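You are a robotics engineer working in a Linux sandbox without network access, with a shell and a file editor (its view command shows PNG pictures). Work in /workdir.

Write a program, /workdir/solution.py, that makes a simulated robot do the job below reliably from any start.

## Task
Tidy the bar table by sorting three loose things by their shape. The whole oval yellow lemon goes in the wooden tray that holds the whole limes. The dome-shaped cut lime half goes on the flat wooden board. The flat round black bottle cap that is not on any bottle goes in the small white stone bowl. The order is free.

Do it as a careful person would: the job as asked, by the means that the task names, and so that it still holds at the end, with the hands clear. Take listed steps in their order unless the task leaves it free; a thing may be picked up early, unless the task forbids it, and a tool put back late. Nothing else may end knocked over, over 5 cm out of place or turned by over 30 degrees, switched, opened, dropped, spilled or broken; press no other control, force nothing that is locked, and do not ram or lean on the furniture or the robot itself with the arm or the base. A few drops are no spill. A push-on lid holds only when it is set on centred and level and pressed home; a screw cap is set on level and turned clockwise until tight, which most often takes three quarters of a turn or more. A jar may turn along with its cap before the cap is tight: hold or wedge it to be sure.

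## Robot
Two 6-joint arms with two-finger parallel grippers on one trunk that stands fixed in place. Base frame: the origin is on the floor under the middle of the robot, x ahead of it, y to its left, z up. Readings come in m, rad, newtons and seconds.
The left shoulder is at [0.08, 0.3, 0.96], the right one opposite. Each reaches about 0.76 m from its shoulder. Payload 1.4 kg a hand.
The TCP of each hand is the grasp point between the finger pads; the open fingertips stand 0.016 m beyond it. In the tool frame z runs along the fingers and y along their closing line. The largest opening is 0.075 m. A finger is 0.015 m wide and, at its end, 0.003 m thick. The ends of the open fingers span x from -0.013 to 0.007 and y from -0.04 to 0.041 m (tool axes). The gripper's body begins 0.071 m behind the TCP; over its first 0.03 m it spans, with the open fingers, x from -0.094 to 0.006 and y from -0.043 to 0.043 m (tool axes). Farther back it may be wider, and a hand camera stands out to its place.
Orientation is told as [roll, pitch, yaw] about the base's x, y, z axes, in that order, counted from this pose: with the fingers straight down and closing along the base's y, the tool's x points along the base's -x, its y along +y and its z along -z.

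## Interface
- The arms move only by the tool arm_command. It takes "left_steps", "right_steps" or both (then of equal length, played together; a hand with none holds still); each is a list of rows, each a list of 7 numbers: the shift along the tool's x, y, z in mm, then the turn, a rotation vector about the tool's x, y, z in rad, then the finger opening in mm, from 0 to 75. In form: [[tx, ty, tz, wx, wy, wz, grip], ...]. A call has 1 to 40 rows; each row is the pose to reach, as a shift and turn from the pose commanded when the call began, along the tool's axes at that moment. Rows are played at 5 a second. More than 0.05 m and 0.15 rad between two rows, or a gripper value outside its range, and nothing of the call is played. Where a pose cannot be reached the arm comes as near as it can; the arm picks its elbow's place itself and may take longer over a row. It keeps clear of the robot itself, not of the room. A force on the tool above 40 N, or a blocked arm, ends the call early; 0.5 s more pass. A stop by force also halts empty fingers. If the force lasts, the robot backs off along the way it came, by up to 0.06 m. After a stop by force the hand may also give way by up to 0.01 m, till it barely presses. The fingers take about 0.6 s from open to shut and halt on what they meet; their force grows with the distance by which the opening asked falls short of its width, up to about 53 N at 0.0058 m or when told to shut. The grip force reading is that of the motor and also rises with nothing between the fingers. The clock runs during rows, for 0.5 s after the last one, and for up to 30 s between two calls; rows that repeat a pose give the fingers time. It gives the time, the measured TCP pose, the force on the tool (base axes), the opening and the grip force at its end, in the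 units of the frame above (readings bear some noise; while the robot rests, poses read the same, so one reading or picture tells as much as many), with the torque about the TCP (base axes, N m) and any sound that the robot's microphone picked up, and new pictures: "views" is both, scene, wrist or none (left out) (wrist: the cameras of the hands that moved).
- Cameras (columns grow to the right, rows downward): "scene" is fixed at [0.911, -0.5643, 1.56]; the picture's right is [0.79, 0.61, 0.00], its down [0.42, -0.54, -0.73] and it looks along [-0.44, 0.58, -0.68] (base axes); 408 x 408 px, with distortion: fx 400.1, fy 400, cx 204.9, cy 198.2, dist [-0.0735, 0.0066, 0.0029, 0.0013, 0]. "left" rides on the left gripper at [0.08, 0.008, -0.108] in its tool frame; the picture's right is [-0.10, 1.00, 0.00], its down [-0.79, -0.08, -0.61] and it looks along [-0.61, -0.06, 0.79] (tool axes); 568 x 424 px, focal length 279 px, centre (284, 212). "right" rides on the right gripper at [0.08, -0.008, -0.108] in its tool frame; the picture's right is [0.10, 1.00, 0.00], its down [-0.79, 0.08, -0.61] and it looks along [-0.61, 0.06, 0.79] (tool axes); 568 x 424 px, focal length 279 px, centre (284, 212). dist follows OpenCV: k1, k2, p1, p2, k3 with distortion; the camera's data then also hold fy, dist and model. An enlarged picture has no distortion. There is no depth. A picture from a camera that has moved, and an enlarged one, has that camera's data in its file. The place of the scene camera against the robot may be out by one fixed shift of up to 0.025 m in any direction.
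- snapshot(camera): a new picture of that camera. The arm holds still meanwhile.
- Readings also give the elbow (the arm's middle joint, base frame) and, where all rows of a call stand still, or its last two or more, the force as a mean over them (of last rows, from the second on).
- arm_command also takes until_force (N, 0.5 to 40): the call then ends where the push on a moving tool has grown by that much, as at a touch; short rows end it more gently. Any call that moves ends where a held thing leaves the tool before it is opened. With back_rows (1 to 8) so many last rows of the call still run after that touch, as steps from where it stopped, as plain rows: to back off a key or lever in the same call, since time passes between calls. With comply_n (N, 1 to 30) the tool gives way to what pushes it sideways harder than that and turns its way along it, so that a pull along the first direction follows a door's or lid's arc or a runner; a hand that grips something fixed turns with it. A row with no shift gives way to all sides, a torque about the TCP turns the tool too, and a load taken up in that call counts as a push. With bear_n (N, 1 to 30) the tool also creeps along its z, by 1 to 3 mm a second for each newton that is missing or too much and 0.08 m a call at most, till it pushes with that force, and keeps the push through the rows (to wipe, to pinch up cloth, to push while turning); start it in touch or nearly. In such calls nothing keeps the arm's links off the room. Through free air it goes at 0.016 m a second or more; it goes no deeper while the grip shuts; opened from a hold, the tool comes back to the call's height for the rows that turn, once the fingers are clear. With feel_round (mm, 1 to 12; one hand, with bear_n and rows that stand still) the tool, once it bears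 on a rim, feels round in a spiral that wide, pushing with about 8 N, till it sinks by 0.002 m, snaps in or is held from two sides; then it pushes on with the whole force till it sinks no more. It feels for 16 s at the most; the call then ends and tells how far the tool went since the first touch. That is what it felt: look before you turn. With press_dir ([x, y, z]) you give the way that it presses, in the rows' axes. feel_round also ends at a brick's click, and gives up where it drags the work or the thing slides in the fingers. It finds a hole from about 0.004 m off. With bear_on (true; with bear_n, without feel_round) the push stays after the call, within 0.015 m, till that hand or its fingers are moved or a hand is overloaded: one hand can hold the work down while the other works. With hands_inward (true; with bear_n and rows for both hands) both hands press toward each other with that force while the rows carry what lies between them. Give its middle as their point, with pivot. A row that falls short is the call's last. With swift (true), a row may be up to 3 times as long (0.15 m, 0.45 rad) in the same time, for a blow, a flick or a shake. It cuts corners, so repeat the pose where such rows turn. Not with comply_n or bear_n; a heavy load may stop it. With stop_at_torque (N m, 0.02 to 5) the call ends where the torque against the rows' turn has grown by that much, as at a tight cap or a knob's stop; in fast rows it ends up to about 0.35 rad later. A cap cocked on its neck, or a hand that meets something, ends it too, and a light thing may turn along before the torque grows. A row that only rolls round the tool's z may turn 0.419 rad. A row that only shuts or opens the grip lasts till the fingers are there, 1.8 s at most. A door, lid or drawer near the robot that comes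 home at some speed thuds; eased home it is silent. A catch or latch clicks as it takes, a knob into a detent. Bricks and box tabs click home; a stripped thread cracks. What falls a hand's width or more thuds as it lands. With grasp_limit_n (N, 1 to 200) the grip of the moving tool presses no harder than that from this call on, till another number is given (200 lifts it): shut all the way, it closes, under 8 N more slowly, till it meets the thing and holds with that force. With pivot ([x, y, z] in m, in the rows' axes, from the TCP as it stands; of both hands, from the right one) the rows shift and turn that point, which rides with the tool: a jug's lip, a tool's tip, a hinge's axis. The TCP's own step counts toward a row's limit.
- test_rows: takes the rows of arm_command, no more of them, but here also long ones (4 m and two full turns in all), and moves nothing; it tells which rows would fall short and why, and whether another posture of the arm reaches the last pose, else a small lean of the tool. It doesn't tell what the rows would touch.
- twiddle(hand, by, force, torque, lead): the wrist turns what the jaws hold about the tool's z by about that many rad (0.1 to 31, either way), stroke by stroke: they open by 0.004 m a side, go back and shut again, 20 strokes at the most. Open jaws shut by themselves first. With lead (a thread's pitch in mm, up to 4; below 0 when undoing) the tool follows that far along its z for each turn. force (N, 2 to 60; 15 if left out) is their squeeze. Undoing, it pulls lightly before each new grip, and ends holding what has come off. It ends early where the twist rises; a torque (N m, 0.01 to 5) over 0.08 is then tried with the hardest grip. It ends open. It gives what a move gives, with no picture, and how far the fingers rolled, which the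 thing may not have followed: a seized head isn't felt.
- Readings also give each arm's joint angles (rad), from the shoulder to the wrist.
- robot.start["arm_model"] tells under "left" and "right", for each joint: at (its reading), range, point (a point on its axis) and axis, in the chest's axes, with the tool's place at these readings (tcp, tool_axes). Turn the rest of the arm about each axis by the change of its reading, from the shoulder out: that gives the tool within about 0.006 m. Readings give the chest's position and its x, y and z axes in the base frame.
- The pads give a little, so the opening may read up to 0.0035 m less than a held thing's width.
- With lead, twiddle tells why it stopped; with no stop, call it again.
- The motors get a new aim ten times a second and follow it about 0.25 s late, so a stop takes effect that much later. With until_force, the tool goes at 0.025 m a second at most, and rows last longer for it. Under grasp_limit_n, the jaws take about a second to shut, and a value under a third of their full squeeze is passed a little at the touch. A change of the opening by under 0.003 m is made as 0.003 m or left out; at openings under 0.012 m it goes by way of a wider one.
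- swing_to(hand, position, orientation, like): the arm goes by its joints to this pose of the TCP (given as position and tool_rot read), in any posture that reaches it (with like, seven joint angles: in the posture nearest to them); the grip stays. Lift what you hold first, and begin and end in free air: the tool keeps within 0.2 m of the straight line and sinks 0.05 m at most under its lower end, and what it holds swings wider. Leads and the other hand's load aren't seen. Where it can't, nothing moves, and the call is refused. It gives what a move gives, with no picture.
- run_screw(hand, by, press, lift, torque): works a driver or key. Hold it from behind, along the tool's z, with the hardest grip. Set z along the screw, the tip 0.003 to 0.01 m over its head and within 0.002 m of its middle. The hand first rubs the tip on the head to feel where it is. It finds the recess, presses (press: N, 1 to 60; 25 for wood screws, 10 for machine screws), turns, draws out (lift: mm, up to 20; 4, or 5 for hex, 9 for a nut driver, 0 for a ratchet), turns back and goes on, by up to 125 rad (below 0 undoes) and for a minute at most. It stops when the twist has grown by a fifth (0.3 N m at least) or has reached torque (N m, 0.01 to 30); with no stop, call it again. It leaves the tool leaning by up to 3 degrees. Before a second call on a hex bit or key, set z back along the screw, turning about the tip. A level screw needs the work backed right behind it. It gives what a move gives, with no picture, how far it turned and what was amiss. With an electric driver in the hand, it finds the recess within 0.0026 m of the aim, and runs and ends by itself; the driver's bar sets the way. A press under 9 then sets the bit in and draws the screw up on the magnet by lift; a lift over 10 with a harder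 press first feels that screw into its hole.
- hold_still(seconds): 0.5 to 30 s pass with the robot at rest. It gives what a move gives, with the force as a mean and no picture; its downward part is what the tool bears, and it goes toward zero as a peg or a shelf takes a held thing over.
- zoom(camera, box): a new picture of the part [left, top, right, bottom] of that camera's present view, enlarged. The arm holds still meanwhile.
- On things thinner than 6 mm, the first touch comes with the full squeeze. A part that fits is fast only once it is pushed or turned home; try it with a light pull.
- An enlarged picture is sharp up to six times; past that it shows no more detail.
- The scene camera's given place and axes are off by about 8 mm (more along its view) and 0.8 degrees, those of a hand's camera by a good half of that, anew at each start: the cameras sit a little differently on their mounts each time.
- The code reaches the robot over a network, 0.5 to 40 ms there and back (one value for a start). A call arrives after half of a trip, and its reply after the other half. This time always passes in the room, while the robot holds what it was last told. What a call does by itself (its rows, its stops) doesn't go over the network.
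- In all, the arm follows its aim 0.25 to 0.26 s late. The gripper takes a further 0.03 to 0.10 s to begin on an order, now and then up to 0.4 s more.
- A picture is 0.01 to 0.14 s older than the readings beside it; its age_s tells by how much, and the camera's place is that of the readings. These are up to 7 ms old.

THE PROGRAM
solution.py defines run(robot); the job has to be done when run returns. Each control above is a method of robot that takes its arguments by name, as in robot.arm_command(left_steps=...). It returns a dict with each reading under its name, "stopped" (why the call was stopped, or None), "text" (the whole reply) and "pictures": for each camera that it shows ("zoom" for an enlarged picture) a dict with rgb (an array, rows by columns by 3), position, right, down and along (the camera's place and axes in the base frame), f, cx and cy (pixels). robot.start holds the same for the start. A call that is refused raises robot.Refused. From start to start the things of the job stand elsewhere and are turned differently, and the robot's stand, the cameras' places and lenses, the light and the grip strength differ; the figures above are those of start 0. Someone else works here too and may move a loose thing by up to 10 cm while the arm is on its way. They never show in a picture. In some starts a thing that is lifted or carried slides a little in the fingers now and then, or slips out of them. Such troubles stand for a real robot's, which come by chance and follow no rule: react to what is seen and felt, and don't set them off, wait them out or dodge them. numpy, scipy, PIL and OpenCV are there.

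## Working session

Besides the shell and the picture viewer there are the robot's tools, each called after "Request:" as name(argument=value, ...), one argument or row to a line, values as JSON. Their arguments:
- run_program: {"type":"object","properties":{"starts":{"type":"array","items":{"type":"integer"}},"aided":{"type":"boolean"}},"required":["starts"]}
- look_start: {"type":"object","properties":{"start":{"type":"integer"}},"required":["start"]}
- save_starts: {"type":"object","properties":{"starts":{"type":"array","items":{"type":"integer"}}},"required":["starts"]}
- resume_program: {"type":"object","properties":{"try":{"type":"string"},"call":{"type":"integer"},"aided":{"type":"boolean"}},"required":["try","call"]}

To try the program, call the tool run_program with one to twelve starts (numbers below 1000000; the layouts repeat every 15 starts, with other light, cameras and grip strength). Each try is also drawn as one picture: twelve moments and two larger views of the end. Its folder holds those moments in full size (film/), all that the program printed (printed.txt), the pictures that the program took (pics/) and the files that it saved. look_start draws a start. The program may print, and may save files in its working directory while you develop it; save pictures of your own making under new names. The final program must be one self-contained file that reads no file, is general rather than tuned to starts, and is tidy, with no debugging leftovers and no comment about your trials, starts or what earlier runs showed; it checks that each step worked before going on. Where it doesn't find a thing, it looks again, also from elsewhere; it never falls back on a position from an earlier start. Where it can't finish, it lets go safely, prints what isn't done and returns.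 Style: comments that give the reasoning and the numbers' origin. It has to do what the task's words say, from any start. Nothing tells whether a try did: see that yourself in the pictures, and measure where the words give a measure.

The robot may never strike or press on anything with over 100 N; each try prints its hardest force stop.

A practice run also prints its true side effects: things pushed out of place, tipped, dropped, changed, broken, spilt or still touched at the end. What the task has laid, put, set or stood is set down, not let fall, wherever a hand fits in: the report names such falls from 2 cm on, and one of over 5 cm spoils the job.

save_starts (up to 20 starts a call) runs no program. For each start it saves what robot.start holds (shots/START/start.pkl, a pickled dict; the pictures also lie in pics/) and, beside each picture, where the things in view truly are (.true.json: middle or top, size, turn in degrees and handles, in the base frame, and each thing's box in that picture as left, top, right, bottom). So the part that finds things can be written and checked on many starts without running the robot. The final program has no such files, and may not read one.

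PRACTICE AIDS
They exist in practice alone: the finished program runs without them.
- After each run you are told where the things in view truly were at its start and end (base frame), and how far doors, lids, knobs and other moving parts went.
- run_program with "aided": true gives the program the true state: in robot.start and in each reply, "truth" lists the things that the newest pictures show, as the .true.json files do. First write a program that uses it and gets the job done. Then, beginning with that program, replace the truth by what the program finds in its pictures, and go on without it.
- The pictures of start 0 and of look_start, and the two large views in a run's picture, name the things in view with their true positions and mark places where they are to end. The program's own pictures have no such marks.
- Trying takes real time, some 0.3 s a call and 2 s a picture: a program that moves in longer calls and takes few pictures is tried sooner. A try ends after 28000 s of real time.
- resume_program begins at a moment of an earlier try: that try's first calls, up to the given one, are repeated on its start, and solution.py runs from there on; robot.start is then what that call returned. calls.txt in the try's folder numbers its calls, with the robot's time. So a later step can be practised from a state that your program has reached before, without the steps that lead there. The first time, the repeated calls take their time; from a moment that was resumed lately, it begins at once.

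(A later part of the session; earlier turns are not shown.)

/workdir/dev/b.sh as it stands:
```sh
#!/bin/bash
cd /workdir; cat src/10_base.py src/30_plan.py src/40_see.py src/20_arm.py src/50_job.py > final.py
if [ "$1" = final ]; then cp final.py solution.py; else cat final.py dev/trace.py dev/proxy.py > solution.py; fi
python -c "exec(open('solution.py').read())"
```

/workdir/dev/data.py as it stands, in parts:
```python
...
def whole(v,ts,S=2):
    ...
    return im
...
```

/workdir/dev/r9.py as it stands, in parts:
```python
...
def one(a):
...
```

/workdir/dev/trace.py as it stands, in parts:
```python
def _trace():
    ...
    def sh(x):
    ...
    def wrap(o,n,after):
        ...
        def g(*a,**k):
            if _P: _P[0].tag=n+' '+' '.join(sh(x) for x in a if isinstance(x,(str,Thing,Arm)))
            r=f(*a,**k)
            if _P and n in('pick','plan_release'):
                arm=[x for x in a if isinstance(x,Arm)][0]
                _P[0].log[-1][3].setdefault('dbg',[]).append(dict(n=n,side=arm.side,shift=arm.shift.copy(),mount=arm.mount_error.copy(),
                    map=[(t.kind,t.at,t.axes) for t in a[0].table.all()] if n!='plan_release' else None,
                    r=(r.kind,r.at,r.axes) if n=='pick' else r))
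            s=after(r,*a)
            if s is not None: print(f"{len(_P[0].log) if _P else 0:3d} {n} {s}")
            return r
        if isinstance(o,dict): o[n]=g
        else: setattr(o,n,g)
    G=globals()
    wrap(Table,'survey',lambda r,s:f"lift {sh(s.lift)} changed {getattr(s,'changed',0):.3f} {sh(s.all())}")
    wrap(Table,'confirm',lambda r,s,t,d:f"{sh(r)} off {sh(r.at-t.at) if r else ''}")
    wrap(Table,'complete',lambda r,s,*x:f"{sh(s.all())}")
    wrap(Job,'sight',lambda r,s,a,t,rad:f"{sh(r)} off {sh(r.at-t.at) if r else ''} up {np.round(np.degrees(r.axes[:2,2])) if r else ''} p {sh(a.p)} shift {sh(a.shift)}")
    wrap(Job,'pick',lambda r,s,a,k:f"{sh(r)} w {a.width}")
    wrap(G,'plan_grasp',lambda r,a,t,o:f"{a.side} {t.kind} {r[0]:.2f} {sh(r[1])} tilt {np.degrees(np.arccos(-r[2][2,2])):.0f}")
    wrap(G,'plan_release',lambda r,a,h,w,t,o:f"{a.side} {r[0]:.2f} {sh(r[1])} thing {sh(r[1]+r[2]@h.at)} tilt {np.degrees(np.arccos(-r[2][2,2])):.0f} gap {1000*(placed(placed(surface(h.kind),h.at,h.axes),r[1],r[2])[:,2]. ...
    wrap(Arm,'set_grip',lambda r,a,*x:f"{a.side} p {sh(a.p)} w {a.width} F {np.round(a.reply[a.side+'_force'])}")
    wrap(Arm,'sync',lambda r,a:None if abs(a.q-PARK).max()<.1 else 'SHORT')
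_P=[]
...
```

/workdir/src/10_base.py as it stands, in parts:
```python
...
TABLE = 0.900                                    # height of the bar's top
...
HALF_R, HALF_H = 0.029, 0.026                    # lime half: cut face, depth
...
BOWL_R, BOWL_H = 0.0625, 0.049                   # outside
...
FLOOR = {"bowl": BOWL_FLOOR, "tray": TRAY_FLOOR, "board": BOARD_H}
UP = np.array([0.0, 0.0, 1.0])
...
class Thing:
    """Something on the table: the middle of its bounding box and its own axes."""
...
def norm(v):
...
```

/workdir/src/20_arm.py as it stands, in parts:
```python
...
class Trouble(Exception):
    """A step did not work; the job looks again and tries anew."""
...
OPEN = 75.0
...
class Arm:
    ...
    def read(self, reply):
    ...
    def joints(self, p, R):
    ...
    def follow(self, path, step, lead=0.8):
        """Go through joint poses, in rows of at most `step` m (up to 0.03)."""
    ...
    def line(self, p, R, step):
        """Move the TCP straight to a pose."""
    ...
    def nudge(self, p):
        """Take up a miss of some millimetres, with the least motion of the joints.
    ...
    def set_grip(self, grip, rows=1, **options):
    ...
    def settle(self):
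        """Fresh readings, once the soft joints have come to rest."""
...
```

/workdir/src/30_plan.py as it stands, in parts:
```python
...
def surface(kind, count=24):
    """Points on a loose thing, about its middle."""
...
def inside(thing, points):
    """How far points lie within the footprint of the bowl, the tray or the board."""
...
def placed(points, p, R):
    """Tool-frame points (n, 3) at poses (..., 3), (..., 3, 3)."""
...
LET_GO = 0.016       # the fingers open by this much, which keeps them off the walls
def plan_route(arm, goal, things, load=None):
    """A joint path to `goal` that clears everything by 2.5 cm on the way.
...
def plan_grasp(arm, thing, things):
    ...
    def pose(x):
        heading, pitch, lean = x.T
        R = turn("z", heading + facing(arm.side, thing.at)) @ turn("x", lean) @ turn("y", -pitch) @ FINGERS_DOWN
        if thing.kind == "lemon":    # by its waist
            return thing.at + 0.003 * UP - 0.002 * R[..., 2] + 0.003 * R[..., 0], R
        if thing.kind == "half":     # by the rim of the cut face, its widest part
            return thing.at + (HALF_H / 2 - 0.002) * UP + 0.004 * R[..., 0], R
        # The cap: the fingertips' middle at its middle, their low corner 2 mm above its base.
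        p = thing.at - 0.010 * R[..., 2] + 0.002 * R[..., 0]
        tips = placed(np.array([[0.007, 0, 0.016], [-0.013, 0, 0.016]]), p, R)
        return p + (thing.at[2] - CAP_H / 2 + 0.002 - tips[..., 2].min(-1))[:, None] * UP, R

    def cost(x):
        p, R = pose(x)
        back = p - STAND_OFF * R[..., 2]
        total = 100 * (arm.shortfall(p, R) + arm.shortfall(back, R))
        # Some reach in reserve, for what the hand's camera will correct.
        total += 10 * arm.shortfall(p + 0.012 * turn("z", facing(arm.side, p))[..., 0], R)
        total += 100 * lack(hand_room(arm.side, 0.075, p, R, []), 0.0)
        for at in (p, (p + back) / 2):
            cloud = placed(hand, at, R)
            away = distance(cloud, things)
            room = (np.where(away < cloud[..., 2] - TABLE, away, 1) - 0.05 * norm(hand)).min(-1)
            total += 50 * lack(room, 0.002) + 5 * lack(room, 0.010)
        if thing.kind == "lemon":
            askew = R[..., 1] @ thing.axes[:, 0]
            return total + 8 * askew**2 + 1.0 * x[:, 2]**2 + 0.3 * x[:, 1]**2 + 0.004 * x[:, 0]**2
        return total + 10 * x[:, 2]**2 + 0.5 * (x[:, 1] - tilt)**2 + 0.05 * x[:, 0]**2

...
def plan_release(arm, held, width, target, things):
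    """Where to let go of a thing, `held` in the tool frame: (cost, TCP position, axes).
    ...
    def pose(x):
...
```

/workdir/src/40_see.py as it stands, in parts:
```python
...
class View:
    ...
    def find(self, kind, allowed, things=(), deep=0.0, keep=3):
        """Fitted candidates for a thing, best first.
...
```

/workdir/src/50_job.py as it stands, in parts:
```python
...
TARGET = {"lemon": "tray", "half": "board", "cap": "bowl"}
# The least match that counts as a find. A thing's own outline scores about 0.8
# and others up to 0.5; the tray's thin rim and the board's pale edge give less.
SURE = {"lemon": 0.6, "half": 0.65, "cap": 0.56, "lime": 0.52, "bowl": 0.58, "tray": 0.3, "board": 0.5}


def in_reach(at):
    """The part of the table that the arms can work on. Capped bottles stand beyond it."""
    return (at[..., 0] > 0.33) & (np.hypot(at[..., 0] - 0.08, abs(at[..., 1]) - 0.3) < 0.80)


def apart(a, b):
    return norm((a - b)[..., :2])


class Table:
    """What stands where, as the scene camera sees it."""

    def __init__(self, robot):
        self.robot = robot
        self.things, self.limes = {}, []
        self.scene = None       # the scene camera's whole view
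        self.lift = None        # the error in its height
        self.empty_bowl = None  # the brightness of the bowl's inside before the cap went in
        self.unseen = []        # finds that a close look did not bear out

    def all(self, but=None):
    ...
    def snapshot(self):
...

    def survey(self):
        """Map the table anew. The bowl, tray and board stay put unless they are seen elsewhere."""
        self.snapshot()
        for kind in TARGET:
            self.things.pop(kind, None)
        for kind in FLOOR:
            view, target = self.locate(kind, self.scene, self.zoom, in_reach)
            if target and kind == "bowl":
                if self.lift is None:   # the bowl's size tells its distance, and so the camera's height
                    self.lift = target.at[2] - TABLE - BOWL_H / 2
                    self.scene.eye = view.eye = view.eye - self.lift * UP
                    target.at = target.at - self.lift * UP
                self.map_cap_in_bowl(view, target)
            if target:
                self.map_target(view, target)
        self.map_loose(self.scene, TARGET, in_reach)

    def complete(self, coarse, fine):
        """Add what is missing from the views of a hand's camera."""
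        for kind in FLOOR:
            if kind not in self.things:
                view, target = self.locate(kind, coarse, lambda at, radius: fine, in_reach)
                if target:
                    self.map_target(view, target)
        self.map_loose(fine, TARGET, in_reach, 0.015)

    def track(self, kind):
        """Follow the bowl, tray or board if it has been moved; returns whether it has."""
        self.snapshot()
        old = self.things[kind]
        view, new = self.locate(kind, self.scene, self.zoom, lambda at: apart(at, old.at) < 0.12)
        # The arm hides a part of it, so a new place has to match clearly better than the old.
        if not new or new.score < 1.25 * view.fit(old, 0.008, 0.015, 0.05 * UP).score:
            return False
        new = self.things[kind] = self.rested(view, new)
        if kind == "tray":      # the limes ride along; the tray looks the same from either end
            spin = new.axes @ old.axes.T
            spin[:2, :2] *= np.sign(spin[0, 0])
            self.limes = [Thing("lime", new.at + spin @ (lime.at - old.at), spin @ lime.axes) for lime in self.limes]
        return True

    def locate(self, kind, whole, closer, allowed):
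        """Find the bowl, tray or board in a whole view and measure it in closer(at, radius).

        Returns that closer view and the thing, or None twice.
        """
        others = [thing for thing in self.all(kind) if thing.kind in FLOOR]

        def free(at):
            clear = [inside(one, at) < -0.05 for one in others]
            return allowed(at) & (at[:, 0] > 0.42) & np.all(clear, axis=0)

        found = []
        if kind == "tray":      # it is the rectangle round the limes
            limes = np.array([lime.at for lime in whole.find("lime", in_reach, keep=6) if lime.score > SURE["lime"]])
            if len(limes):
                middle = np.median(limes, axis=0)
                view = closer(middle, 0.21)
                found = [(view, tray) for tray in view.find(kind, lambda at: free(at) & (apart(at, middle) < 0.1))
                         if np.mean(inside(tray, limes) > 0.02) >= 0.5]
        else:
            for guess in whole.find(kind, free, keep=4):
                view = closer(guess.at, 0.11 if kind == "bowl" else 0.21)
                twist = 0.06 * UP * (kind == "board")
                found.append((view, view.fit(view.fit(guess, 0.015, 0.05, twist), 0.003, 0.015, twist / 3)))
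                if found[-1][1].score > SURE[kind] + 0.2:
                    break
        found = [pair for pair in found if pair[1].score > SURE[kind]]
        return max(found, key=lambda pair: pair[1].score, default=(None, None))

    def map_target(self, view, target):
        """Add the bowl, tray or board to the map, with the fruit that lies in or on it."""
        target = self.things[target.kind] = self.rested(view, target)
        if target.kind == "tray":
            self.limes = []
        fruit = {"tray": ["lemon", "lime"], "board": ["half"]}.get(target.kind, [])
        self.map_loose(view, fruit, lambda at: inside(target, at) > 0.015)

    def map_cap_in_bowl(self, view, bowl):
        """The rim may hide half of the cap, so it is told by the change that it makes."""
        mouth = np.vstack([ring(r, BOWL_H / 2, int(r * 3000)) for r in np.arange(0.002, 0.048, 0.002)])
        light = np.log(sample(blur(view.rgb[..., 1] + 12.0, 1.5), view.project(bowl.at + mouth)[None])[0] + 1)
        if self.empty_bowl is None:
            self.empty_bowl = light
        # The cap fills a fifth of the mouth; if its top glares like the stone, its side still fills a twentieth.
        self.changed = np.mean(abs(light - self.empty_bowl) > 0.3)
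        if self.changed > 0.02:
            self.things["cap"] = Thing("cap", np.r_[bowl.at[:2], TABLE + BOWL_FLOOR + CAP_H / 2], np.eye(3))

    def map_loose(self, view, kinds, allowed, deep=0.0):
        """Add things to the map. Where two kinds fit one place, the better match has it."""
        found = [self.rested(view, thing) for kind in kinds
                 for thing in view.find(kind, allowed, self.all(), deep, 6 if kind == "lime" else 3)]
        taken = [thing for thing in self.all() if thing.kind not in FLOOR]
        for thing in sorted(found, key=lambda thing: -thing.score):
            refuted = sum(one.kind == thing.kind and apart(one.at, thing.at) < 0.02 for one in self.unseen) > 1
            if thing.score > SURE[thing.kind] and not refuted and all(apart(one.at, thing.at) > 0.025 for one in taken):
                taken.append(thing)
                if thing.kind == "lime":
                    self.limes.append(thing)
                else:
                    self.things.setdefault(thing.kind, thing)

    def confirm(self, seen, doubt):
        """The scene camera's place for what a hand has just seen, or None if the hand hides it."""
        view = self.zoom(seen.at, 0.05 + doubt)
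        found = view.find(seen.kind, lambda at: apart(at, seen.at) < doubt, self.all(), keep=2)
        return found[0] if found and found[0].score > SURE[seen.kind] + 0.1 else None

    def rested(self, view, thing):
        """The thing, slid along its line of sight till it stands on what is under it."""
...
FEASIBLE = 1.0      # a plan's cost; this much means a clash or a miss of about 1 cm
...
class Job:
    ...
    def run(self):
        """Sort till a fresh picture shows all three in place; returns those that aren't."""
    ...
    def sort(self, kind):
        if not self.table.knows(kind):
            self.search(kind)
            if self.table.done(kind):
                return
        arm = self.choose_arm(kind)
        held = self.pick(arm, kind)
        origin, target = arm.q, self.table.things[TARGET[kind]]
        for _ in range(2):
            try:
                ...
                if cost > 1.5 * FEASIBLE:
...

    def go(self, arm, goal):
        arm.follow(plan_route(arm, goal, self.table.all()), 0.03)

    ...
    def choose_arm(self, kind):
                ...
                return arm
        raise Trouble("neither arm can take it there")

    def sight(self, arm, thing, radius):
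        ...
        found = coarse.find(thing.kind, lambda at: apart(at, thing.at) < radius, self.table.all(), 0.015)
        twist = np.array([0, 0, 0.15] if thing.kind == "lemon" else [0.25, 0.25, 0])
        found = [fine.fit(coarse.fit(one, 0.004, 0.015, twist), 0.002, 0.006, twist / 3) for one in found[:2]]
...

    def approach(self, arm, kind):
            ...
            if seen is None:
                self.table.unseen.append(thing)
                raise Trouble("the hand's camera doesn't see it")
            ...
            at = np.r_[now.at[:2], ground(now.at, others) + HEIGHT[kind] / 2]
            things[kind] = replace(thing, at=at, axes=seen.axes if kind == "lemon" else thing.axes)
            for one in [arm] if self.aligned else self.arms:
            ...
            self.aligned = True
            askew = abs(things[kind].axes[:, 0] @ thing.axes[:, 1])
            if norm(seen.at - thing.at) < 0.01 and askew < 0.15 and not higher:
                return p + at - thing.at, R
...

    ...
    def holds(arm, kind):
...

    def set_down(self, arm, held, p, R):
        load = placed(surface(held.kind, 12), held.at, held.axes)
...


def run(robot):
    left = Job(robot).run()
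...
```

```bash
cd /workdir && python - <<'EOF'
s=open('src/50_job.py').read()
i=s.index('# The least match');j=s.index('def apart')
s=s[:i]+'''# The least match that counts as a find. A thing's own outline scores about 0.8
# and others up to 0.6. The tray's thin rim gives less, as do a board that runs
# out of the picture and a lime that is half hidden by the tray's wall.
SURE = {"lemon": 0.6, "half": 0.65, "cap": 0.56, "lime": 0.38, "bowl": 0.55, "tray": 0.3, "board": 0.35}


def in_reach(at, reach=0.82):
    """Whether places are on the table and near enough to a shoulder to put something there."""
    return (at[..., 0] > 0.33) & (np.hypot(at[..., 0] - 0.08, abs(at[..., 1]) - 0.3) < reach)


def in_grasp(at):
    """Picking up needs a steeper hand than setting down. This also shuts out the caps on the bottles."""
    return in_reach(at, 0.69)


'''+s[j:]
i=s.index('    def survey');j=s.index('    def track')
s=s[:i]+'''    def survey(self):
        """Map the table anew. The bowl, tray and board stay put unless they are seen elsewhere."""
        self.snapshot()
        for kind in TARGET:
            self.things.pop(kind, None)
        found = []
        for kind in FLOOR:
            view, target = self.locate(kind, self.scene, self.zoom, in_reach)
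            if target and kind == "bowl":
                if self.lift is None:   # the bowl's size tells its distance, and so the camera's height
                    self.lift = target.at[2] - TABLE - BOWL_H / 2
                    self.scene.eye = view.eye = view.eye - self.lift * UP
                    target.at = target.at - self.lift * UP
                self.map_cap_in_bowl(view, target)
            if target:
                found += self.map_target(view, target)
        self.map_loose(found + self.candidates(self.scene, TARGET, in_grasp))

    def complete(self, coarse, fine):
        """Add what is missing from the views of a hand's camera."""
        found = []
        for kind in FLOOR:
            if kind not in self.things:
                view, target = self.locate(kind, coarse, lambda at, radius: fine, in_reach)
                found += self.map_target(view, target) if target else []
        self.map_loose(found + self.candidates(fine, TARGET, in_reach, 0.015))

'''+s[j:]
s=s.replace('''limes = np.array([lime.at for lime in whole.find("lime", in_reach, keep=6) if lime.score > SURE["lime"]])''',
'''limes = np.array([lime.at for lime in whole.find("lime", in_reach, keep=6)[:4] if lime.score > SURE["lime"]])''')
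i=s.index('    def map_target');j=s.index('    def map_cap_in_bowl')
s=s[:i]+'''    def map_target(self, view, target):
        """Add the bowl, tray or board to the map; returns candidates for the fruit in or on it."""
        target = self.things[target.kind] = self.rested(view, target)
        if target.kind == "tray":
            self.limes = []
        fruit = {"tray": ["lemon", "lime"], "board": ["half"]}.get(target.kind, [])
        return self.candidates(view, fruit, lambda at: inside(target, at) > 0.015)

'''+s[j:]
i=s.index('    def map_loose');j=s.index('    def confirm')
s=s[:i]+'''    def candidates(self, view, kinds, allowed, deep=0.0):
        return [self.rested(view, thing) for kind in kinds
                for thing in view.find(kind, allowed, self.all(), deep, 7 if kind == "lime" else 4)]

    def map_loose(self, found):
        """Give each kind its best match among the candidates, and each place one thing."""
        for thing in found:
            thing.score -= 0.15 * sum(one.kind == thing.kind and apart(one.at, thing.at) < 0.02 for one in self.failed)
        # In a warm light a lime passes well for the half; nothing passes for a lime.
        for thing in sorted(found, key=lambda thing: -thing.score - 0.15 * (thing.kind == "lime")):
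            vacant = all(one.kind in FLOOR or apart(one.at, thing.at) > 0.028 for one in self.all())
            if vacant and thing.score > SURE[thing.kind]:
                if thing.kind == "lime":
                    self.limes.append(thing)
                else:
                    self.things.setdefault(thing.kind, thing)

'''+s[j:]
s=s.replace("self.unseen = []        # finds that a close look did not bear out","self.failed = []        # finds that came to nothing; they count for less from then on")
s=s.replace("self.table.unseen.append(thing)","self.table.failed.append(thing)")
s=s.replace('''        raise Trouble("neither arm can take it there")''','''        self.table.failed.append(thing)
        raise Trouble("neither arm can take it there")''')
i=s.index('        origin, target = arm.q');j=s.index('    def go(self')
s=s[:i]+'''        origin = arm.p, arm.R
        for _ in range(2):
            try:
                return self.deliver(arm, held)
            except Trouble as trouble:
                if not self.holds(arm, kind):
                    raise
                print(f"{kind}: {trouble}")
        self.carry(arm, held, *origin)
        self.set_down(arm, held, *origin)
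        raise Trouble("put back where it lay")

'''+s[j:]
i=s.index('    def set_down');j=s.index('def run(robot)')
s=s[:i]+'''    def deliver(self, arm, held):
        """Take the held thing to its place, which is checked before and after the way there."""
        target = TARGET[held.kind]
        self.table.track(target)
        for _ in range(3):
            cost, p, R = plan_release(arm, held, arm.width, self.table.things[target], self.table.all())
            if cost > 1.5 * FEASIBLE:
                raise Trouble(f"no way to set it down at the {target}")
            self.carry(arm, held, p, R)
            if not self.table.track(target):
                return self.set_down(arm, held, p, R)
        raise Trouble(f"the {target} keeps changing its place")

    def carry(self, arm, held, p, R):
        """Bring the hand with its load to just above a pose."""
        load = placed(surface(held.kind, 12), held.at, held.axes)
        arm.follow(plan_route(arm, arm.joints(p, R), self.table.all(), load)[:-1], 0.015)
        arm.settle()

    def set_down(self, arm, held, p, R):
        arm.follow([arm.joints(p, R)], 0.006)
        if not self.holds(arm, held.kind):
            raise Trouble("lost on the way")
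        if norm(arm.p - p) > 0.004:
            arm.nudge(p)
        arm.set_grip(min((arm.width + LET_GO) * 1000, OPEN), 4)
        self.table.things[held.kind] = Thing(held.kind, arm.p + arm.R @ held.at, arm.R @ held.axes)
        arm.line(arm.p - 0.04 * arm.R[:, 2], arm.R, 0.008)


'''+s[j:]
s=s.replace('''axes=seen.axes if kind == "lemon" else thing.axes)''','''axes=thing.axes if kind == "cap" else seen.axes)''')
s=s.replace('''            askew = abs(things[kind].axes[:, 0] @ thing.axes[:, 1])
''','''            askew = abs(things[kind].axes[:, 0 if kind == "lemon" else 2] @ R[:, 1] - thing.axes[:, 0 if kind == "lemon" else 2] @ R[:, 1])
''')
s=s.replace('''            askew = abs(things[kind].axes[:, 0 if kind == "lemon" else 2] @ R[:, 1] - thing.axes[:, 0 if kind == "lemon" else 2] @ R[:, 1])
''','''            axis = 0 if kind == "lemon" else 2
            askew = norm(np.cross(things[kind].axes[:, axis], thing.axes[:, axis]))
''')
s=s.replace('''else [0.25, 0.25, 0])''','''else [0.2, 0.2, 0] if thing.kind == "half" else [0.1, 0.1, 0])''')
s=s.replace('''        twist = np.array([0, 0, 0.15] if thing.kind == "lemon" else [0.2, 0.2, 0] if thing.kind == "half" else [0.1, 0.1, 0])
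''','''        twist = np.array({"lemon": [0, 0, 0.15], "half": [0.2, 0.2, 0], "cap": [0.1, 0.1, 0]}[thing.kind])
''')
open('src/50_job.py','w').write(s)

s=open('src/30_plan.py').read()
s=s.replace("return thing.at + (HALF_H / 2 - 0.002) * UP + 0.004 * R[..., 0], R","return thing.at + HALF_H / 2 * thing.axes[:, 2] - 0.002 * UP + 0.004 * R[..., 0], R")
s=s.replace('''        return total + 10 * x[:, 2]**2''','''        askew = R[..., 1] @ thing.axes[:, 2]      # the half may lie aslant; its rim must meet both pads alike
        return total + 3 * askew**2 + 7 * x[:, 2]**2''')
open('src/30_plan.py','w').write(s)
s=open('dev/trace.py').read()
s=s.replace("    wrap(Job,'sight'","    wrap(Table,'track',lambda r,s,k:f'{r} {sh(s.things[k])}')\n    wrap(Table,'locate',lambda r,s,k,*x:sh(r[1]) if _P[0].tracking else None)\n    wrap(Job,'sight'")
s=s.replace("            if _P: _P[0].tag=n+","            if _P and n in('track','survey'): _P[0].tracking=n=='track'\n            if _P and n!='locate': _P[0].tag=n+")
open('dev/trace.py','w').write(s)
EOF
dev/b.sh && OMP_NUM_THREADS=1 python dev/r9.py; python dev/r6.py '015*' | awk '{print}' | cut -c1-150
```

```text
bowl median 0.76 lowest [(1055, 0.59), (1043, 0.63), (1032, 0.66), (1025, 0.66), (1020, 0.67)] err 90% 3.0
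tray median 0.52 lowest [(9, 0.35), (1032, 0.4), (1055, 0.41), (1046, 0.42), (1031, 0.43)] err 90% 3.0
board median 0.7 lowest [(1016, 0.39), (1030, 0.43), (9, 0.45), (1043, 0.47), (1052, 0.5)] err 90% 8.0
lemon median 0.93 lowest [(8, 0.75), (1041, 0.77), (11, 0.8), (1056, 0.81), (1034, 0.82)] err 90% 5.0
half median 0.99 lowest [(1008, 0.82), (1023, 0.85), (1013, 0.86), (1034, 0.87), (1030, 0.88)] err 90% 5.0
cap median 0.83 lowest [(1021, 0.6), (9, 0.7), (1023, 0.71), (1012, 0.72), (1036, 0.75)] err 90% 3.0
lime median 0.69 lowest [(1055, 0.4), (1036, 0.4), (1043, 0.41), (1025, 0.44), (1030, 0.45)] err 90% 0.0
zooms 4.775
start30   lemon r cost 0.16 true-believed grasp [-4  1  0]     release [-3  3 -3]     servo [1 0 1]        drop 7   roll 20  tilt 47 F [-9. -1. -3.]
start30   half  l cost 0.09 true-believed grasp [-3 -3  0]     release [ -5 -14  -1]  servo [-3  1  2]     drop 1   roll 2   tilt 9 F [-10.   0.  -4.]
start30   cap   l cost 0.43 true-believed grasp [-1  0 -1]     release [ 1 -3 -7]     servo [1 0 1]        drop 25  roll 7   tilt 25 F [-8.  4. -1.]
start31   lemon r cost 0.10 true-believed grasp [-1 -2  0]     release [ 0 -3 -1]     servo [0 0 1]        drop 8   roll 23  tilt 52 F [-6. -1. -1.]
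start31   half  r cost 0.04 true-believed grasp [ -42 -715    0] release [ -46 -710    1] servo [1 0 4]        drop 26  roll 10  tilt 1 F [-3.  1.  0.
start31   cap   l cost 0.16 true-believed grasp [ 0  1 -1]     release [ 1 -1 -2]     servo [-1  1 -3]     drop 5   roll 1   tilt 16 F [ 6. -3.  4.]
start33   lemon r cost 0.10 true-believed grasp [ 0 -1  0]     release [ 0  0 -2]     servo [1 0 2]        drop 7   roll 18  tilt 59 F [-4. -1. -2.]
start33   half  l cost 0.04 true-believed grasp [-7  0  0]     release [-7 -4  1]     servo [ 0 -1  1]     drop 3   roll 0   tilt 1 F [-1. -0.  1.]
start33   cap   l cost 0.23 true-believed grasp [-2  2 -1]     release [-2 -1 -2]     servo [-2  1 -3]     drop 11  roll 3   tilt 20 F [-7.  2. -1.]
start34   lemon r cost 0.15 true-believed grasp [-3  1  0]     release [-5  3  3]     servo [-2  0  0]     drop 12  roll 23  tilt 49 F [-2. -1.  0.]
start34   half  l cost 0.14 true-believed grasp [ 1 -2  0]     release [ 0 -6 -2]     servo [ 1 -1  2]     drop 1   roll 2   tilt 11 F [ 2. -0.  2.]
start34   cap   r cost 0.36 true-believed grasp [ 2 -4 -1]     release [ 0 -7  9]     servo [ 0 -1 -3]     drop 30  roll 9   tilt 26 F [3. 1. 2.]
start35   lemon r cost 0.03 true-believed grasp [-1 -5  0]     release [-1 -9  3]     servo [-1  1 -1]     drop 4   roll 10  tilt 19 F [-7.  0. -1.]
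start35   half  l cost 0.08 true-believed grasp [ 0 -3  0]     release [ 0 -2  2]     servo [ 0  0 -2]     drop 1   roll 2   tilt 8 F [-2.  0.  0.]
start35   cap   r cost 0.27 true-believed grasp [ 0  1 -1]     release [-1  2 -3]     servo [-2 -1 -4]     drop 12  roll 2   tilt 21 F [3. 1. 2.]
start36   lemon r cost 0.11 true-believed grasp [1 2 0]        release [-4  0  3]     servo [-1  0 -3]     drop 7   roll 17  tilt 41 F [ 2. -0. -2.]
start36   half  l cost 0.05 true-believed grasp [-1 -2  0]     release [0 3 0]        servo [0 0 0]        drop 1   roll 1   tilt 1 F [-1.  0.  1.]
start36   cap   l cost 0.35 true-believed grasp [ 0 -1 -1]     release [-5  2  3]     servo [-1  1  0]     drop 26  roll 9   tilt 24 F [-1. -1.  1.]
start37   lemon r cost 0.04 true-believed grasp [-3  3  0]     release [-7  3  0]     servo [-1  1  0]     drop 4   roll 12  tilt 24 F [-2. -1.  1.]
start37   half  l cost 0.11 true-believed grasp [2 0 0]        release [ 2 -3 -2]     servo [ 2 -1  2]     drop 1   roll 51  tilt 8 F [ 1. -1.  1.]
start37   cap   l cost 0.33 true-believed grasp [-1 -2 -1]     release [ 0 -4 -3]     servo [-1 -1 -2]     drop 18  roll 6   tilt 20 F [-8.  3. -1.]
start38   lemon r cost 0.08 true-believed grasp [-3  6  0]     release [-6  5  0]     servo [0 0 1]        drop 8   roll 27  tilt 52 F [4. 0. 1.]
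start38   half  l cost 0.03 true-believed grasp [-3  1  2]     release [-2  0  5]     servo [ 0 -1  2]     drop 8   roll 0   tilt 1 F [ 1. -1.  0.]
start38   cap   r cost 0.30 true-believed grasp [0 4 0]        release [0 5 0]        servo [ 0 -1  0]     drop 21  roll 10  tilt 23 F [ 1. -0.  1.]
start40   lemon r cost 0.09 true-believed grasp [5 6 0]        release [0 1 9]        servo [-1  1 -3]     drop 15  roll 23  tilt 52 F [7. 0. 1.]
start40   half  l cost 0.02 true-believed grasp [-5 -1  0]     release [-10  -9   3]  servo [ 2 -1  3]     drop 7   roll 0   tilt 0 F [-5.  1. -2.]
start40   cap   r cost 0.03 true-believed grasp [0 0 0]        release [-1 -1  1]     servo [-1  0  0]     drop 2   roll 0   tilt 5 F [2. 1. 2.]
start41   lemon r cost 0.10 true-believed grasp [-4 -1  0]     release [-10  -4  -4]  servo [1 1 4]        drop 10  roll 25  tilt 50 F [6. 1. 2.]
start41   half  l cost 0.03 true-believed grasp [-2  1  0]     release [ 0  2 -1]     servo [1 0 4]        drop 4   roll 0   tilt 1 F [-5. -1. -2.]
start41   cap   r cost 0.29 true-believed grasp [-1 -1  0]     release [ 2 -3 -1]     servo [-1 -1 -6]     drop 11  roll 3   tilt 20 F [-6. -2. -0.]
start43   lemon r cost 0.06 true-believed grasp [-3 -6  0]     release [-2 -9  3]     servo [-2 -1 -2]     drop 6   roll 17  tilt 38 F [-5. -0. -2.]
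start43   half  l cost 0.06 true-believed grasp [ 0 -1  0]     release [ 0 -3  0]     servo [3 0 2]        drop 3   roll 2   tilt 5 F [-2. -0. -0.]
start43   cap   l cost 0.23 true-believed grasp [ 0  0 -1]     release [ 0 -2 -1]     servo [-2  0 -3]     drop 11  roll 2   tilt 18 F [-4.  2.  0.]
start44   lemon r cost 0.11 true-believed grasp [-1  6  0]     release [-1 14 -7]     servo [-2 -1  9]     drop 10  roll 25  tilt 58 F [-7.  1.  3.]
start44   half  l cost 0.03 true-believed grasp [2 2 0]        release [3 6 2]        servo [-2 -1 -2]     drop 1   roll 62  tilt 2 F [3. 0. 1.]
start44   cap   l cost 0.34 true-believed grasp [-1  3  0]     release [-5  2  2]     servo [-1  1 -4]     drop 23  roll 11  tilt 23 F [ 6. -3.  1.]
lemon mean [-3.  0.  0. -1.  0.  1. -4.  1.  1.] sd [3. 6. 4. 1. 1. 3. 3. 6. 2.]
half mean [ -5. -62.   1.   0.  -0.   1.  -5. -62.   2.] sd [ 13. 196.   2.   2.   1.   2.  13. 196.   2.]
cap mean [-1. -1. -0. -1. -0. -2. -2. -1. -3.] sd [2. 3. 4. 1. 1. 2. 3. 3. 4.]
```

```bash
cd /workdir; wc -l src/*.py final.py; cat src/10_base.py src/20_arm.py
```

```text
   111 src/10_base.py
   157 src/20_arm.py
   247 src/30_plan.py
   246 src/40_see.py
   381 src/50_job.py
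  1142 final.py
  2284 total
from contextlib import suppress
from dataclasses import dataclass, replace

import cv2
import numpy as np
from scipy.spatial.transform import Rotation

# ---------------------------------------------------------------------------
# The things. Lengths in m; they are the things' own measures, not places.
# ---------------------------------------------------------------------------
TABLE = 0.900                                    # height of the bar's top
LEMON = np.array([0.0415, 0.029, 0.028])         # half axes
LEMON_BODY = np.array([0.039, 0.029, 0.028])    # the same without its nipple
LIME = np.array([0.029, 0.024, 0.023])
HALF_R, HALF_H = 0.029, 0.026                    # lime half: cut face, depth
CAP_R, CAP_H = 0.019, 0.014
BOWL_R, BOWL_H = 0.0625, 0.049                   # outside
BOWL_RIM_R, BOWL_FLOOR_R, BOWL_FLOOR = 0.0535, 0.045, 0.010   # inside
TRAY = np.array([0.120, 0.085])                  # half length and width
TRAY_H, TRAY_FLOOR, TRAY_WALL = 0.034, 0.006, 0.006
BOARD, BOARD_H = np.array([0.150, 0.100]), 0.022
HEIGHT = {"lemon": 2 * LEMON[2], "lime": 2 * LIME[2], "half": HALF_H, "cap": CAP_H,
          "bowl": BOWL_H, "tray": TRAY_H, "board": BOARD_H}
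OBLONG = {"tray": TRAY, "board": BOARD}
FLOOR = {"bowl": BOWL_FLOOR, "tray": TRAY_FLOOR, "board": BOARD_H}
UP = np.array([0.0, 0.0, 1.0])


@dataclass
class Thing:
    """Something on the table: the middle of its bounding box and its own axes."""
    kind: str
    at: np.ndarray
    axes: np.ndarray         # columns; x runs along the thing's length
    score: float = 0.0       # how well the picture bore it out, 0 to 1


def turn(axis, angle):
    """Rotation matrices about a base axis; angle may be an array."""
    angle = np.asarray(angle, float)
    vectors = angle.reshape(-1, 1) * np.eye(3)["xyz".index(axis)]
    return Rotation.from_rotvec(vectors).as_matrix().reshape(angle.shape + (3, 3))


def norm(v):
    return np.linalg.norm(v, axis=-1)


# ---------------------------------------------------------------------------
# Kinematics. The link lengths follow from the joint points in arm_model. The
# left arm is the right one's mirror image, so one formula serves both.
# ---------------------------------------------------------------------------
ARM_ROOT = np.array([0.06, -0.30, 0.96])         # first axis, at shoulder height
SHOULDER_OUT, UPPER_ARM, FOREARM, WRIST = 0.02, 0.264, 0.2522, 0.074
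TCP_X, TCP_Z = 0.044, 0.1663                     # TCP from the wrist's centre
STRAIGHT = 0.24                                  # elbow reading when stretched
# Joint ranges less 0.06 rad or so, which the servo needs to lead the joint.
# The elbow keeps a bend of 0.25 rad: that costs only 4 mm of reach.
Q_MIN = np.array([-2.0, -1.2, STRAIGHT + 0.25, -1.46, 0.35, -1.98])
Q_MAX = np.array([2.0, 1.9, 2.7, 1.46, 2.8, 1.98])
FINGERS_DOWN = np.diag([-1.0, 1.0, -1.0])
MIRROR = np.array([1.0, -1.0, 1.0])


def mirrored(side, p, R):
    return (p * MIRROR, R * MIRROR[:, None] * MIRROR) if side == "left" else (p, R)


def forward(side, q):
    """TCP position and axes (columns) for joint angles of shape (..., 6)."""
    az, shoulder, elbow, pitch, lean, roll = np.moveaxis(q, -1, 0)
    fore, hand = shoulder + elbow - STRAIGHT, shoulder + elbow + pitch
    out = SHOULDER_OUT + UPPER_ARM * np.sin(shoulder) + FOREARM * np.sin(fore) + WRIST * np.sin(hand)
    up = UPPER_ARM * np.cos(shoulder) + FOREARM * np.cos(fore) + WRIST * np.cos(hand)
    swing = turn("z", az)
    R = swing @ turn("y", hand) @ turn("x", lean - np.pi / 2) @ turn("z", roll)
    wrist = ARM_ROOT + swing[..., 0] * out[..., None] + UP * up[..., None]
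    return mirrored(side, wrist + TCP_X * R[..., 0] + TCP_Z * R[..., 2], R)


def inverse(side, p, R):
    """Joint angles (elbow up), and by how much the pose is beyond reach."""
    p, R = mirrored(side, p, R)
    wrist = p - TCP_X * R[..., 0] - TCP_Z * R[..., 2] - ARM_ROOT
    az = np.arctan2(wrist[..., 1], wrist[..., 0])
    R = turn("z", -az) @ R
    hand = np.arctan2(R[..., 0, 2], R[..., 2, 2]) % (2 * np.pi)
    lean = np.pi / 2 - np.arcsin(np.clip(R[..., 1, 2], -1, 1))
    roll = np.arctan2(R[..., 1, 0], R[..., 1, 1])
    out = norm(wrist[..., :2]) - SHOULDER_OUT - WRIST * np.sin(hand)
    up = wrist[..., 2] - WRIST * np.cos(hand)
    span = np.hypot(out, up)
    bend = np.arccos(np.clip((span**2 - UPPER_ARM**2 - FOREARM**2) / (2 * UPPER_ARM * FOREARM), -1, 1))
    shoulder = np.arctan2(out, up) - np.arctan2(FOREARM * np.sin(bend), UPPER_ARM + FOREARM * np.cos(bend))
    elbow = bend + STRAIGHT
    q = np.stack([az, shoulder, elbow, hand - shoulder - elbow, lean, roll], -1)
    return q, np.maximum(span - UPPER_ARM - FOREARM, 0)


def shortfall(side, p, R):
    """0 for a pose within the joint ranges, else roughly the miss in m."""
    q, beyond = inverse(side, p, R)
    over = np.maximum(Q_MIN - q, 0) + np.maximum(q - Q_MAX, 0)
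    return beyond + over @ np.array([0.2, 0.2, 0.02, 0.2, 0.2, 0.1])


def facing(side, p):
    """The heading in which the arm points when it reaches for p."""
    return np.arctan2(p[..., 1] - (0.3 if side == "left" else -0.3), p[..., 0] - ARM_ROOT[0])


# ---------------------------------------------------------------------------
# An arm with its camera
# ---------------------------------------------------------------------------
class Trouble(Exception):
    """A step did not work; the job looks again and tries anew."""


# Friction leaves each joint this far (rad) behind its command.
JOINT_LAG = np.array([0.004, 0.013, 0.009, 0.008, 0.005, 0.005])
# The joints' shares in a small correction; the shoulder sticks most.
NIMBLE = np.array([1.0, 0.5, 0.7, 1.0, 0.0, 0.0])
OPEN = 75.0
# The straight stretches of a finger's silhouette, in the tool frame with y
# counted from the pad: the pad's far edge, and the back from tip to root.
FINGER_EDGES = np.array([[[-0.0082, 0.0, 0.012], [-0.0360, 0.0, -0.030]],
                         [[0.0052, 0.0037, 0.016], [0.0052, 0.0067, -0.002]],
                         [[0.0052, 0.0066, -0.006], [0.0052, 0.0197, -0.038]]])


class Arm:
    """One arm, servoed on its joint readings.

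    Rows count from the commanded pose, which the robot doesn't report, so it
    is tracked here. Each joint acts like a gear with play: it stays put until
    the command is JOINT_LAG ahead; `play` is where in that band it stands.
    `shift` takes positions from the arm's readings into the map of the table.
    """

    def __init__(self, robot, side):
        self.robot, self.side, self.grip = robot, side, OPEN
        self.shift, self.mount_error, self.finger_views = np.zeros(3), np.zeros(3), []
        self.read(robot.start)
        self.command, self.play = self.q, np.zeros(6)

    def read(self, reply):
        self.reply = reply
        self.p = np.array(reply[self.side + "_position"]) + self.shift
        self.R = Rotation.from_euler("xyz", reply[self.side + "_tool_rot"]).as_matrix() @ FINGERS_DOWN
        self.width = reply[self.side + "_width"]
        self.q = self.joints(self.p, self.R)

    def pose(self, q):
        p, R = forward(self.side, q)
        return p + self.shift, R

    def joints(self, p, R):
        return inverse(self.side, p - self.shift, R)[0]

    def shortfall(self, p, R):
        return shortfall(self.side, p - self.shift, R)

    def correct(self, error):
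        """The TCP is truly this much farther along in the map."""
        self.shift, self.p = self.shift + error, self.p + error

    def send(self, commands, grips=None, **options):
        """Play joint commands as rows; raises Trouble if the call is stopped."""
        p0, R0 = self.pose(self.command)
        p, R = self.pose(np.array(commands))
        grips = np.broadcast_to(self.grip if grips is None else grips, len(p))
        rows = np.c_[(p - p0) @ R0 * 1000, Rotation.from_matrix(R0.T @ R).as_rotvec(), grips]
        self.read(self.robot.arm_command(**{self.side + "_steps": rows.tolist()}, **options))
        self.grip = float(grips[-1])
        if self.reply["stopped"]:       # a stop leaves the command at the measured pose
            self.command, self.play = self.q, np.zeros(6)
            raise Trouble(f"{self.side} arm: {self.reply['stopped']}")
        for command in commands:
            self.play = np.clip(self.play + command - self.command, -JOINT_LAG, JOINT_LAG)
            self.command = command
        if "out of reach" in self.reply["text"]:
            self.sync()

    def sync(self):
        """Know the command again, by a swing to where the arm already is."""
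        self.command, self.play = self.q, np.zeros(6)
        with suppress(self.robot.Refused):
            self.read(self.robot.swing_to(hand=self.side, position=self.reply[self.side + "_position"],
                                          orientation=self.reply[self.side + "_tool_rot"],
                                          like=self.reply[self.side + "_joint angles"]))

    def follow(self, path, step, lead=0.8):
        """Go through joint poses, in rows of at most `step` m (up to 0.03)."""
        corners = np.vstack([self.q, path])
        fine = np.linspace(0, len(corners) - 1, 8 * len(corners))
        path = np.stack([np.interp(fine, np.arange(len(corners)), joint) for joint in corners.T], -1)
        p, R = self.pose(path)
        turned = Rotation.from_matrix(R[:-1].transpose(0, 2, 1) @ R[1:]).magnitude()
        # 0.09 rad a row leaves room for the joints' lead within the limit of 0.15.
        rows = np.maximum(norm(np.diff(p, axis=0)) / step, turned / min(5 * step, 0.09))
        along = np.r_[0, np.cumsum(rows + 1e-9)]
        # Ease in and out, so that neither the soft arm nor its load is jolted.
        count = int(np.ceil(along[-1] * 1.25))
        even = np.arange(1, count + 1) / count
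        stations = along[-1] * (even - 0.25 * np.sin(2 * np.pi * even) / (2 * np.pi))
        poses = np.stack([np.interp(stations, along, joint) for joint in path.T], -1)
        for first in range(0, count, 40):
            q, play, commands = self.q, self.play, []
            sag = self.q - (self.command - self.play)
            for pose in poses[first:first + 40]:
                # A joint that has to move gets the lead that friction takes.
                share = np.clip(np.abs(pose - q) / 0.002, 0, 1)
                play = play + share * (lead * JOINT_LAG * np.sign(pose - q) - play)
                command = pose - sag + play
                command[2] = max(command[2], STRAIGHT + 0.08)
                commands.append(command)
                q = pose
            self.send(commands)

    def line(self, p, R, step):
        """Move the TCP straight to a pose."""
        share = np.linspace(0, 1, 9)[1:, None]
        twist = Rotation.from_matrix(self.R.T @ R).as_rotvec()
        turned = self.R @ Rotation.from_rotvec(share * twist).as_matrix()
        self.follow(self.joints(self.p + share * (p - self.p), turned), step)

    def nudge(self, p):
        """Take up a miss of some millimetres, with the least motion of the joints.

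        Near full stretch, keeping the orientation too would take large joint
        moves that nearly cancel, each with its play.
        """
        reach = (self.pose(self.q + 1e-4 * np.diag(NIMBLE))[0] - self.p).T / 1e-4
        move = reach.T @ np.linalg.solve(reach @ reach.T + 0.02**2 * np.eye(3), p - self.p)
        self.follow([self.q + 0.8 * NIMBLE * move], 0.002, lead=0.4)

    def set_grip(self, grip, rows=1, **options):
        self.send([self.command] * rows, np.linspace(self.width * 1000, grip, rows + 1)[1:].clip(0, OPEN), **options)

    def settle(self):
        """Fresh readings, once the soft joints have come to rest."""
        self.read(self.robot.hold_still(seconds=0.5))

    def look(self):
        """A coarse and a fine view from the hand's camera."""
        self.settle()
        picture = self.robot.snapshot(camera=self.side)["pictures"][self.side]
        eye, axes = np.array(picture["position"]) + self.shift, camera_axes(picture)
        if self.width > 0.073 and len(self.finger_views) < 4:
            self.calibrate(View(picture, (eye - self.p) @ self.R, axes @ self.R, 0.5))
        cover = [placed(part, self.p, self.R) for part in jaw_points(self.width)]
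        return [View(picture, eye + self.R @ self.mount_error, axes, scale, cover) for scale in (0.4, 1.0)]

    def calibrate(self, view):
        """Find where the camera truly sits, from the open fingers in its pictures."""
        self.finger_views.append(view)
        edges = [np.linspace(*(ends + [0, self.width / 2, 0]), 12) * [1, sign, 1]
                 for ends in FINGER_EDGES for sign in (-1, 1)]

        def cost(x, soft):
            return -np.mean([view.on_edges([view.project(edge - x[:, None]) for edge in edges], soft)
                             for view in self.finger_views], axis=0)

        span = np.array([0.014, 0.008, 0.016])      # the mount errs most along the view
        x, _ = minimise(lambda x: cost(x, True), -span, span, 8, 300)
        x, least = minimise(lambda x: cost(x, False), x - span / 4, x + span / 4, 8, 60, guess=x)
        if least < -0.6:
            self.mount_error = x
```

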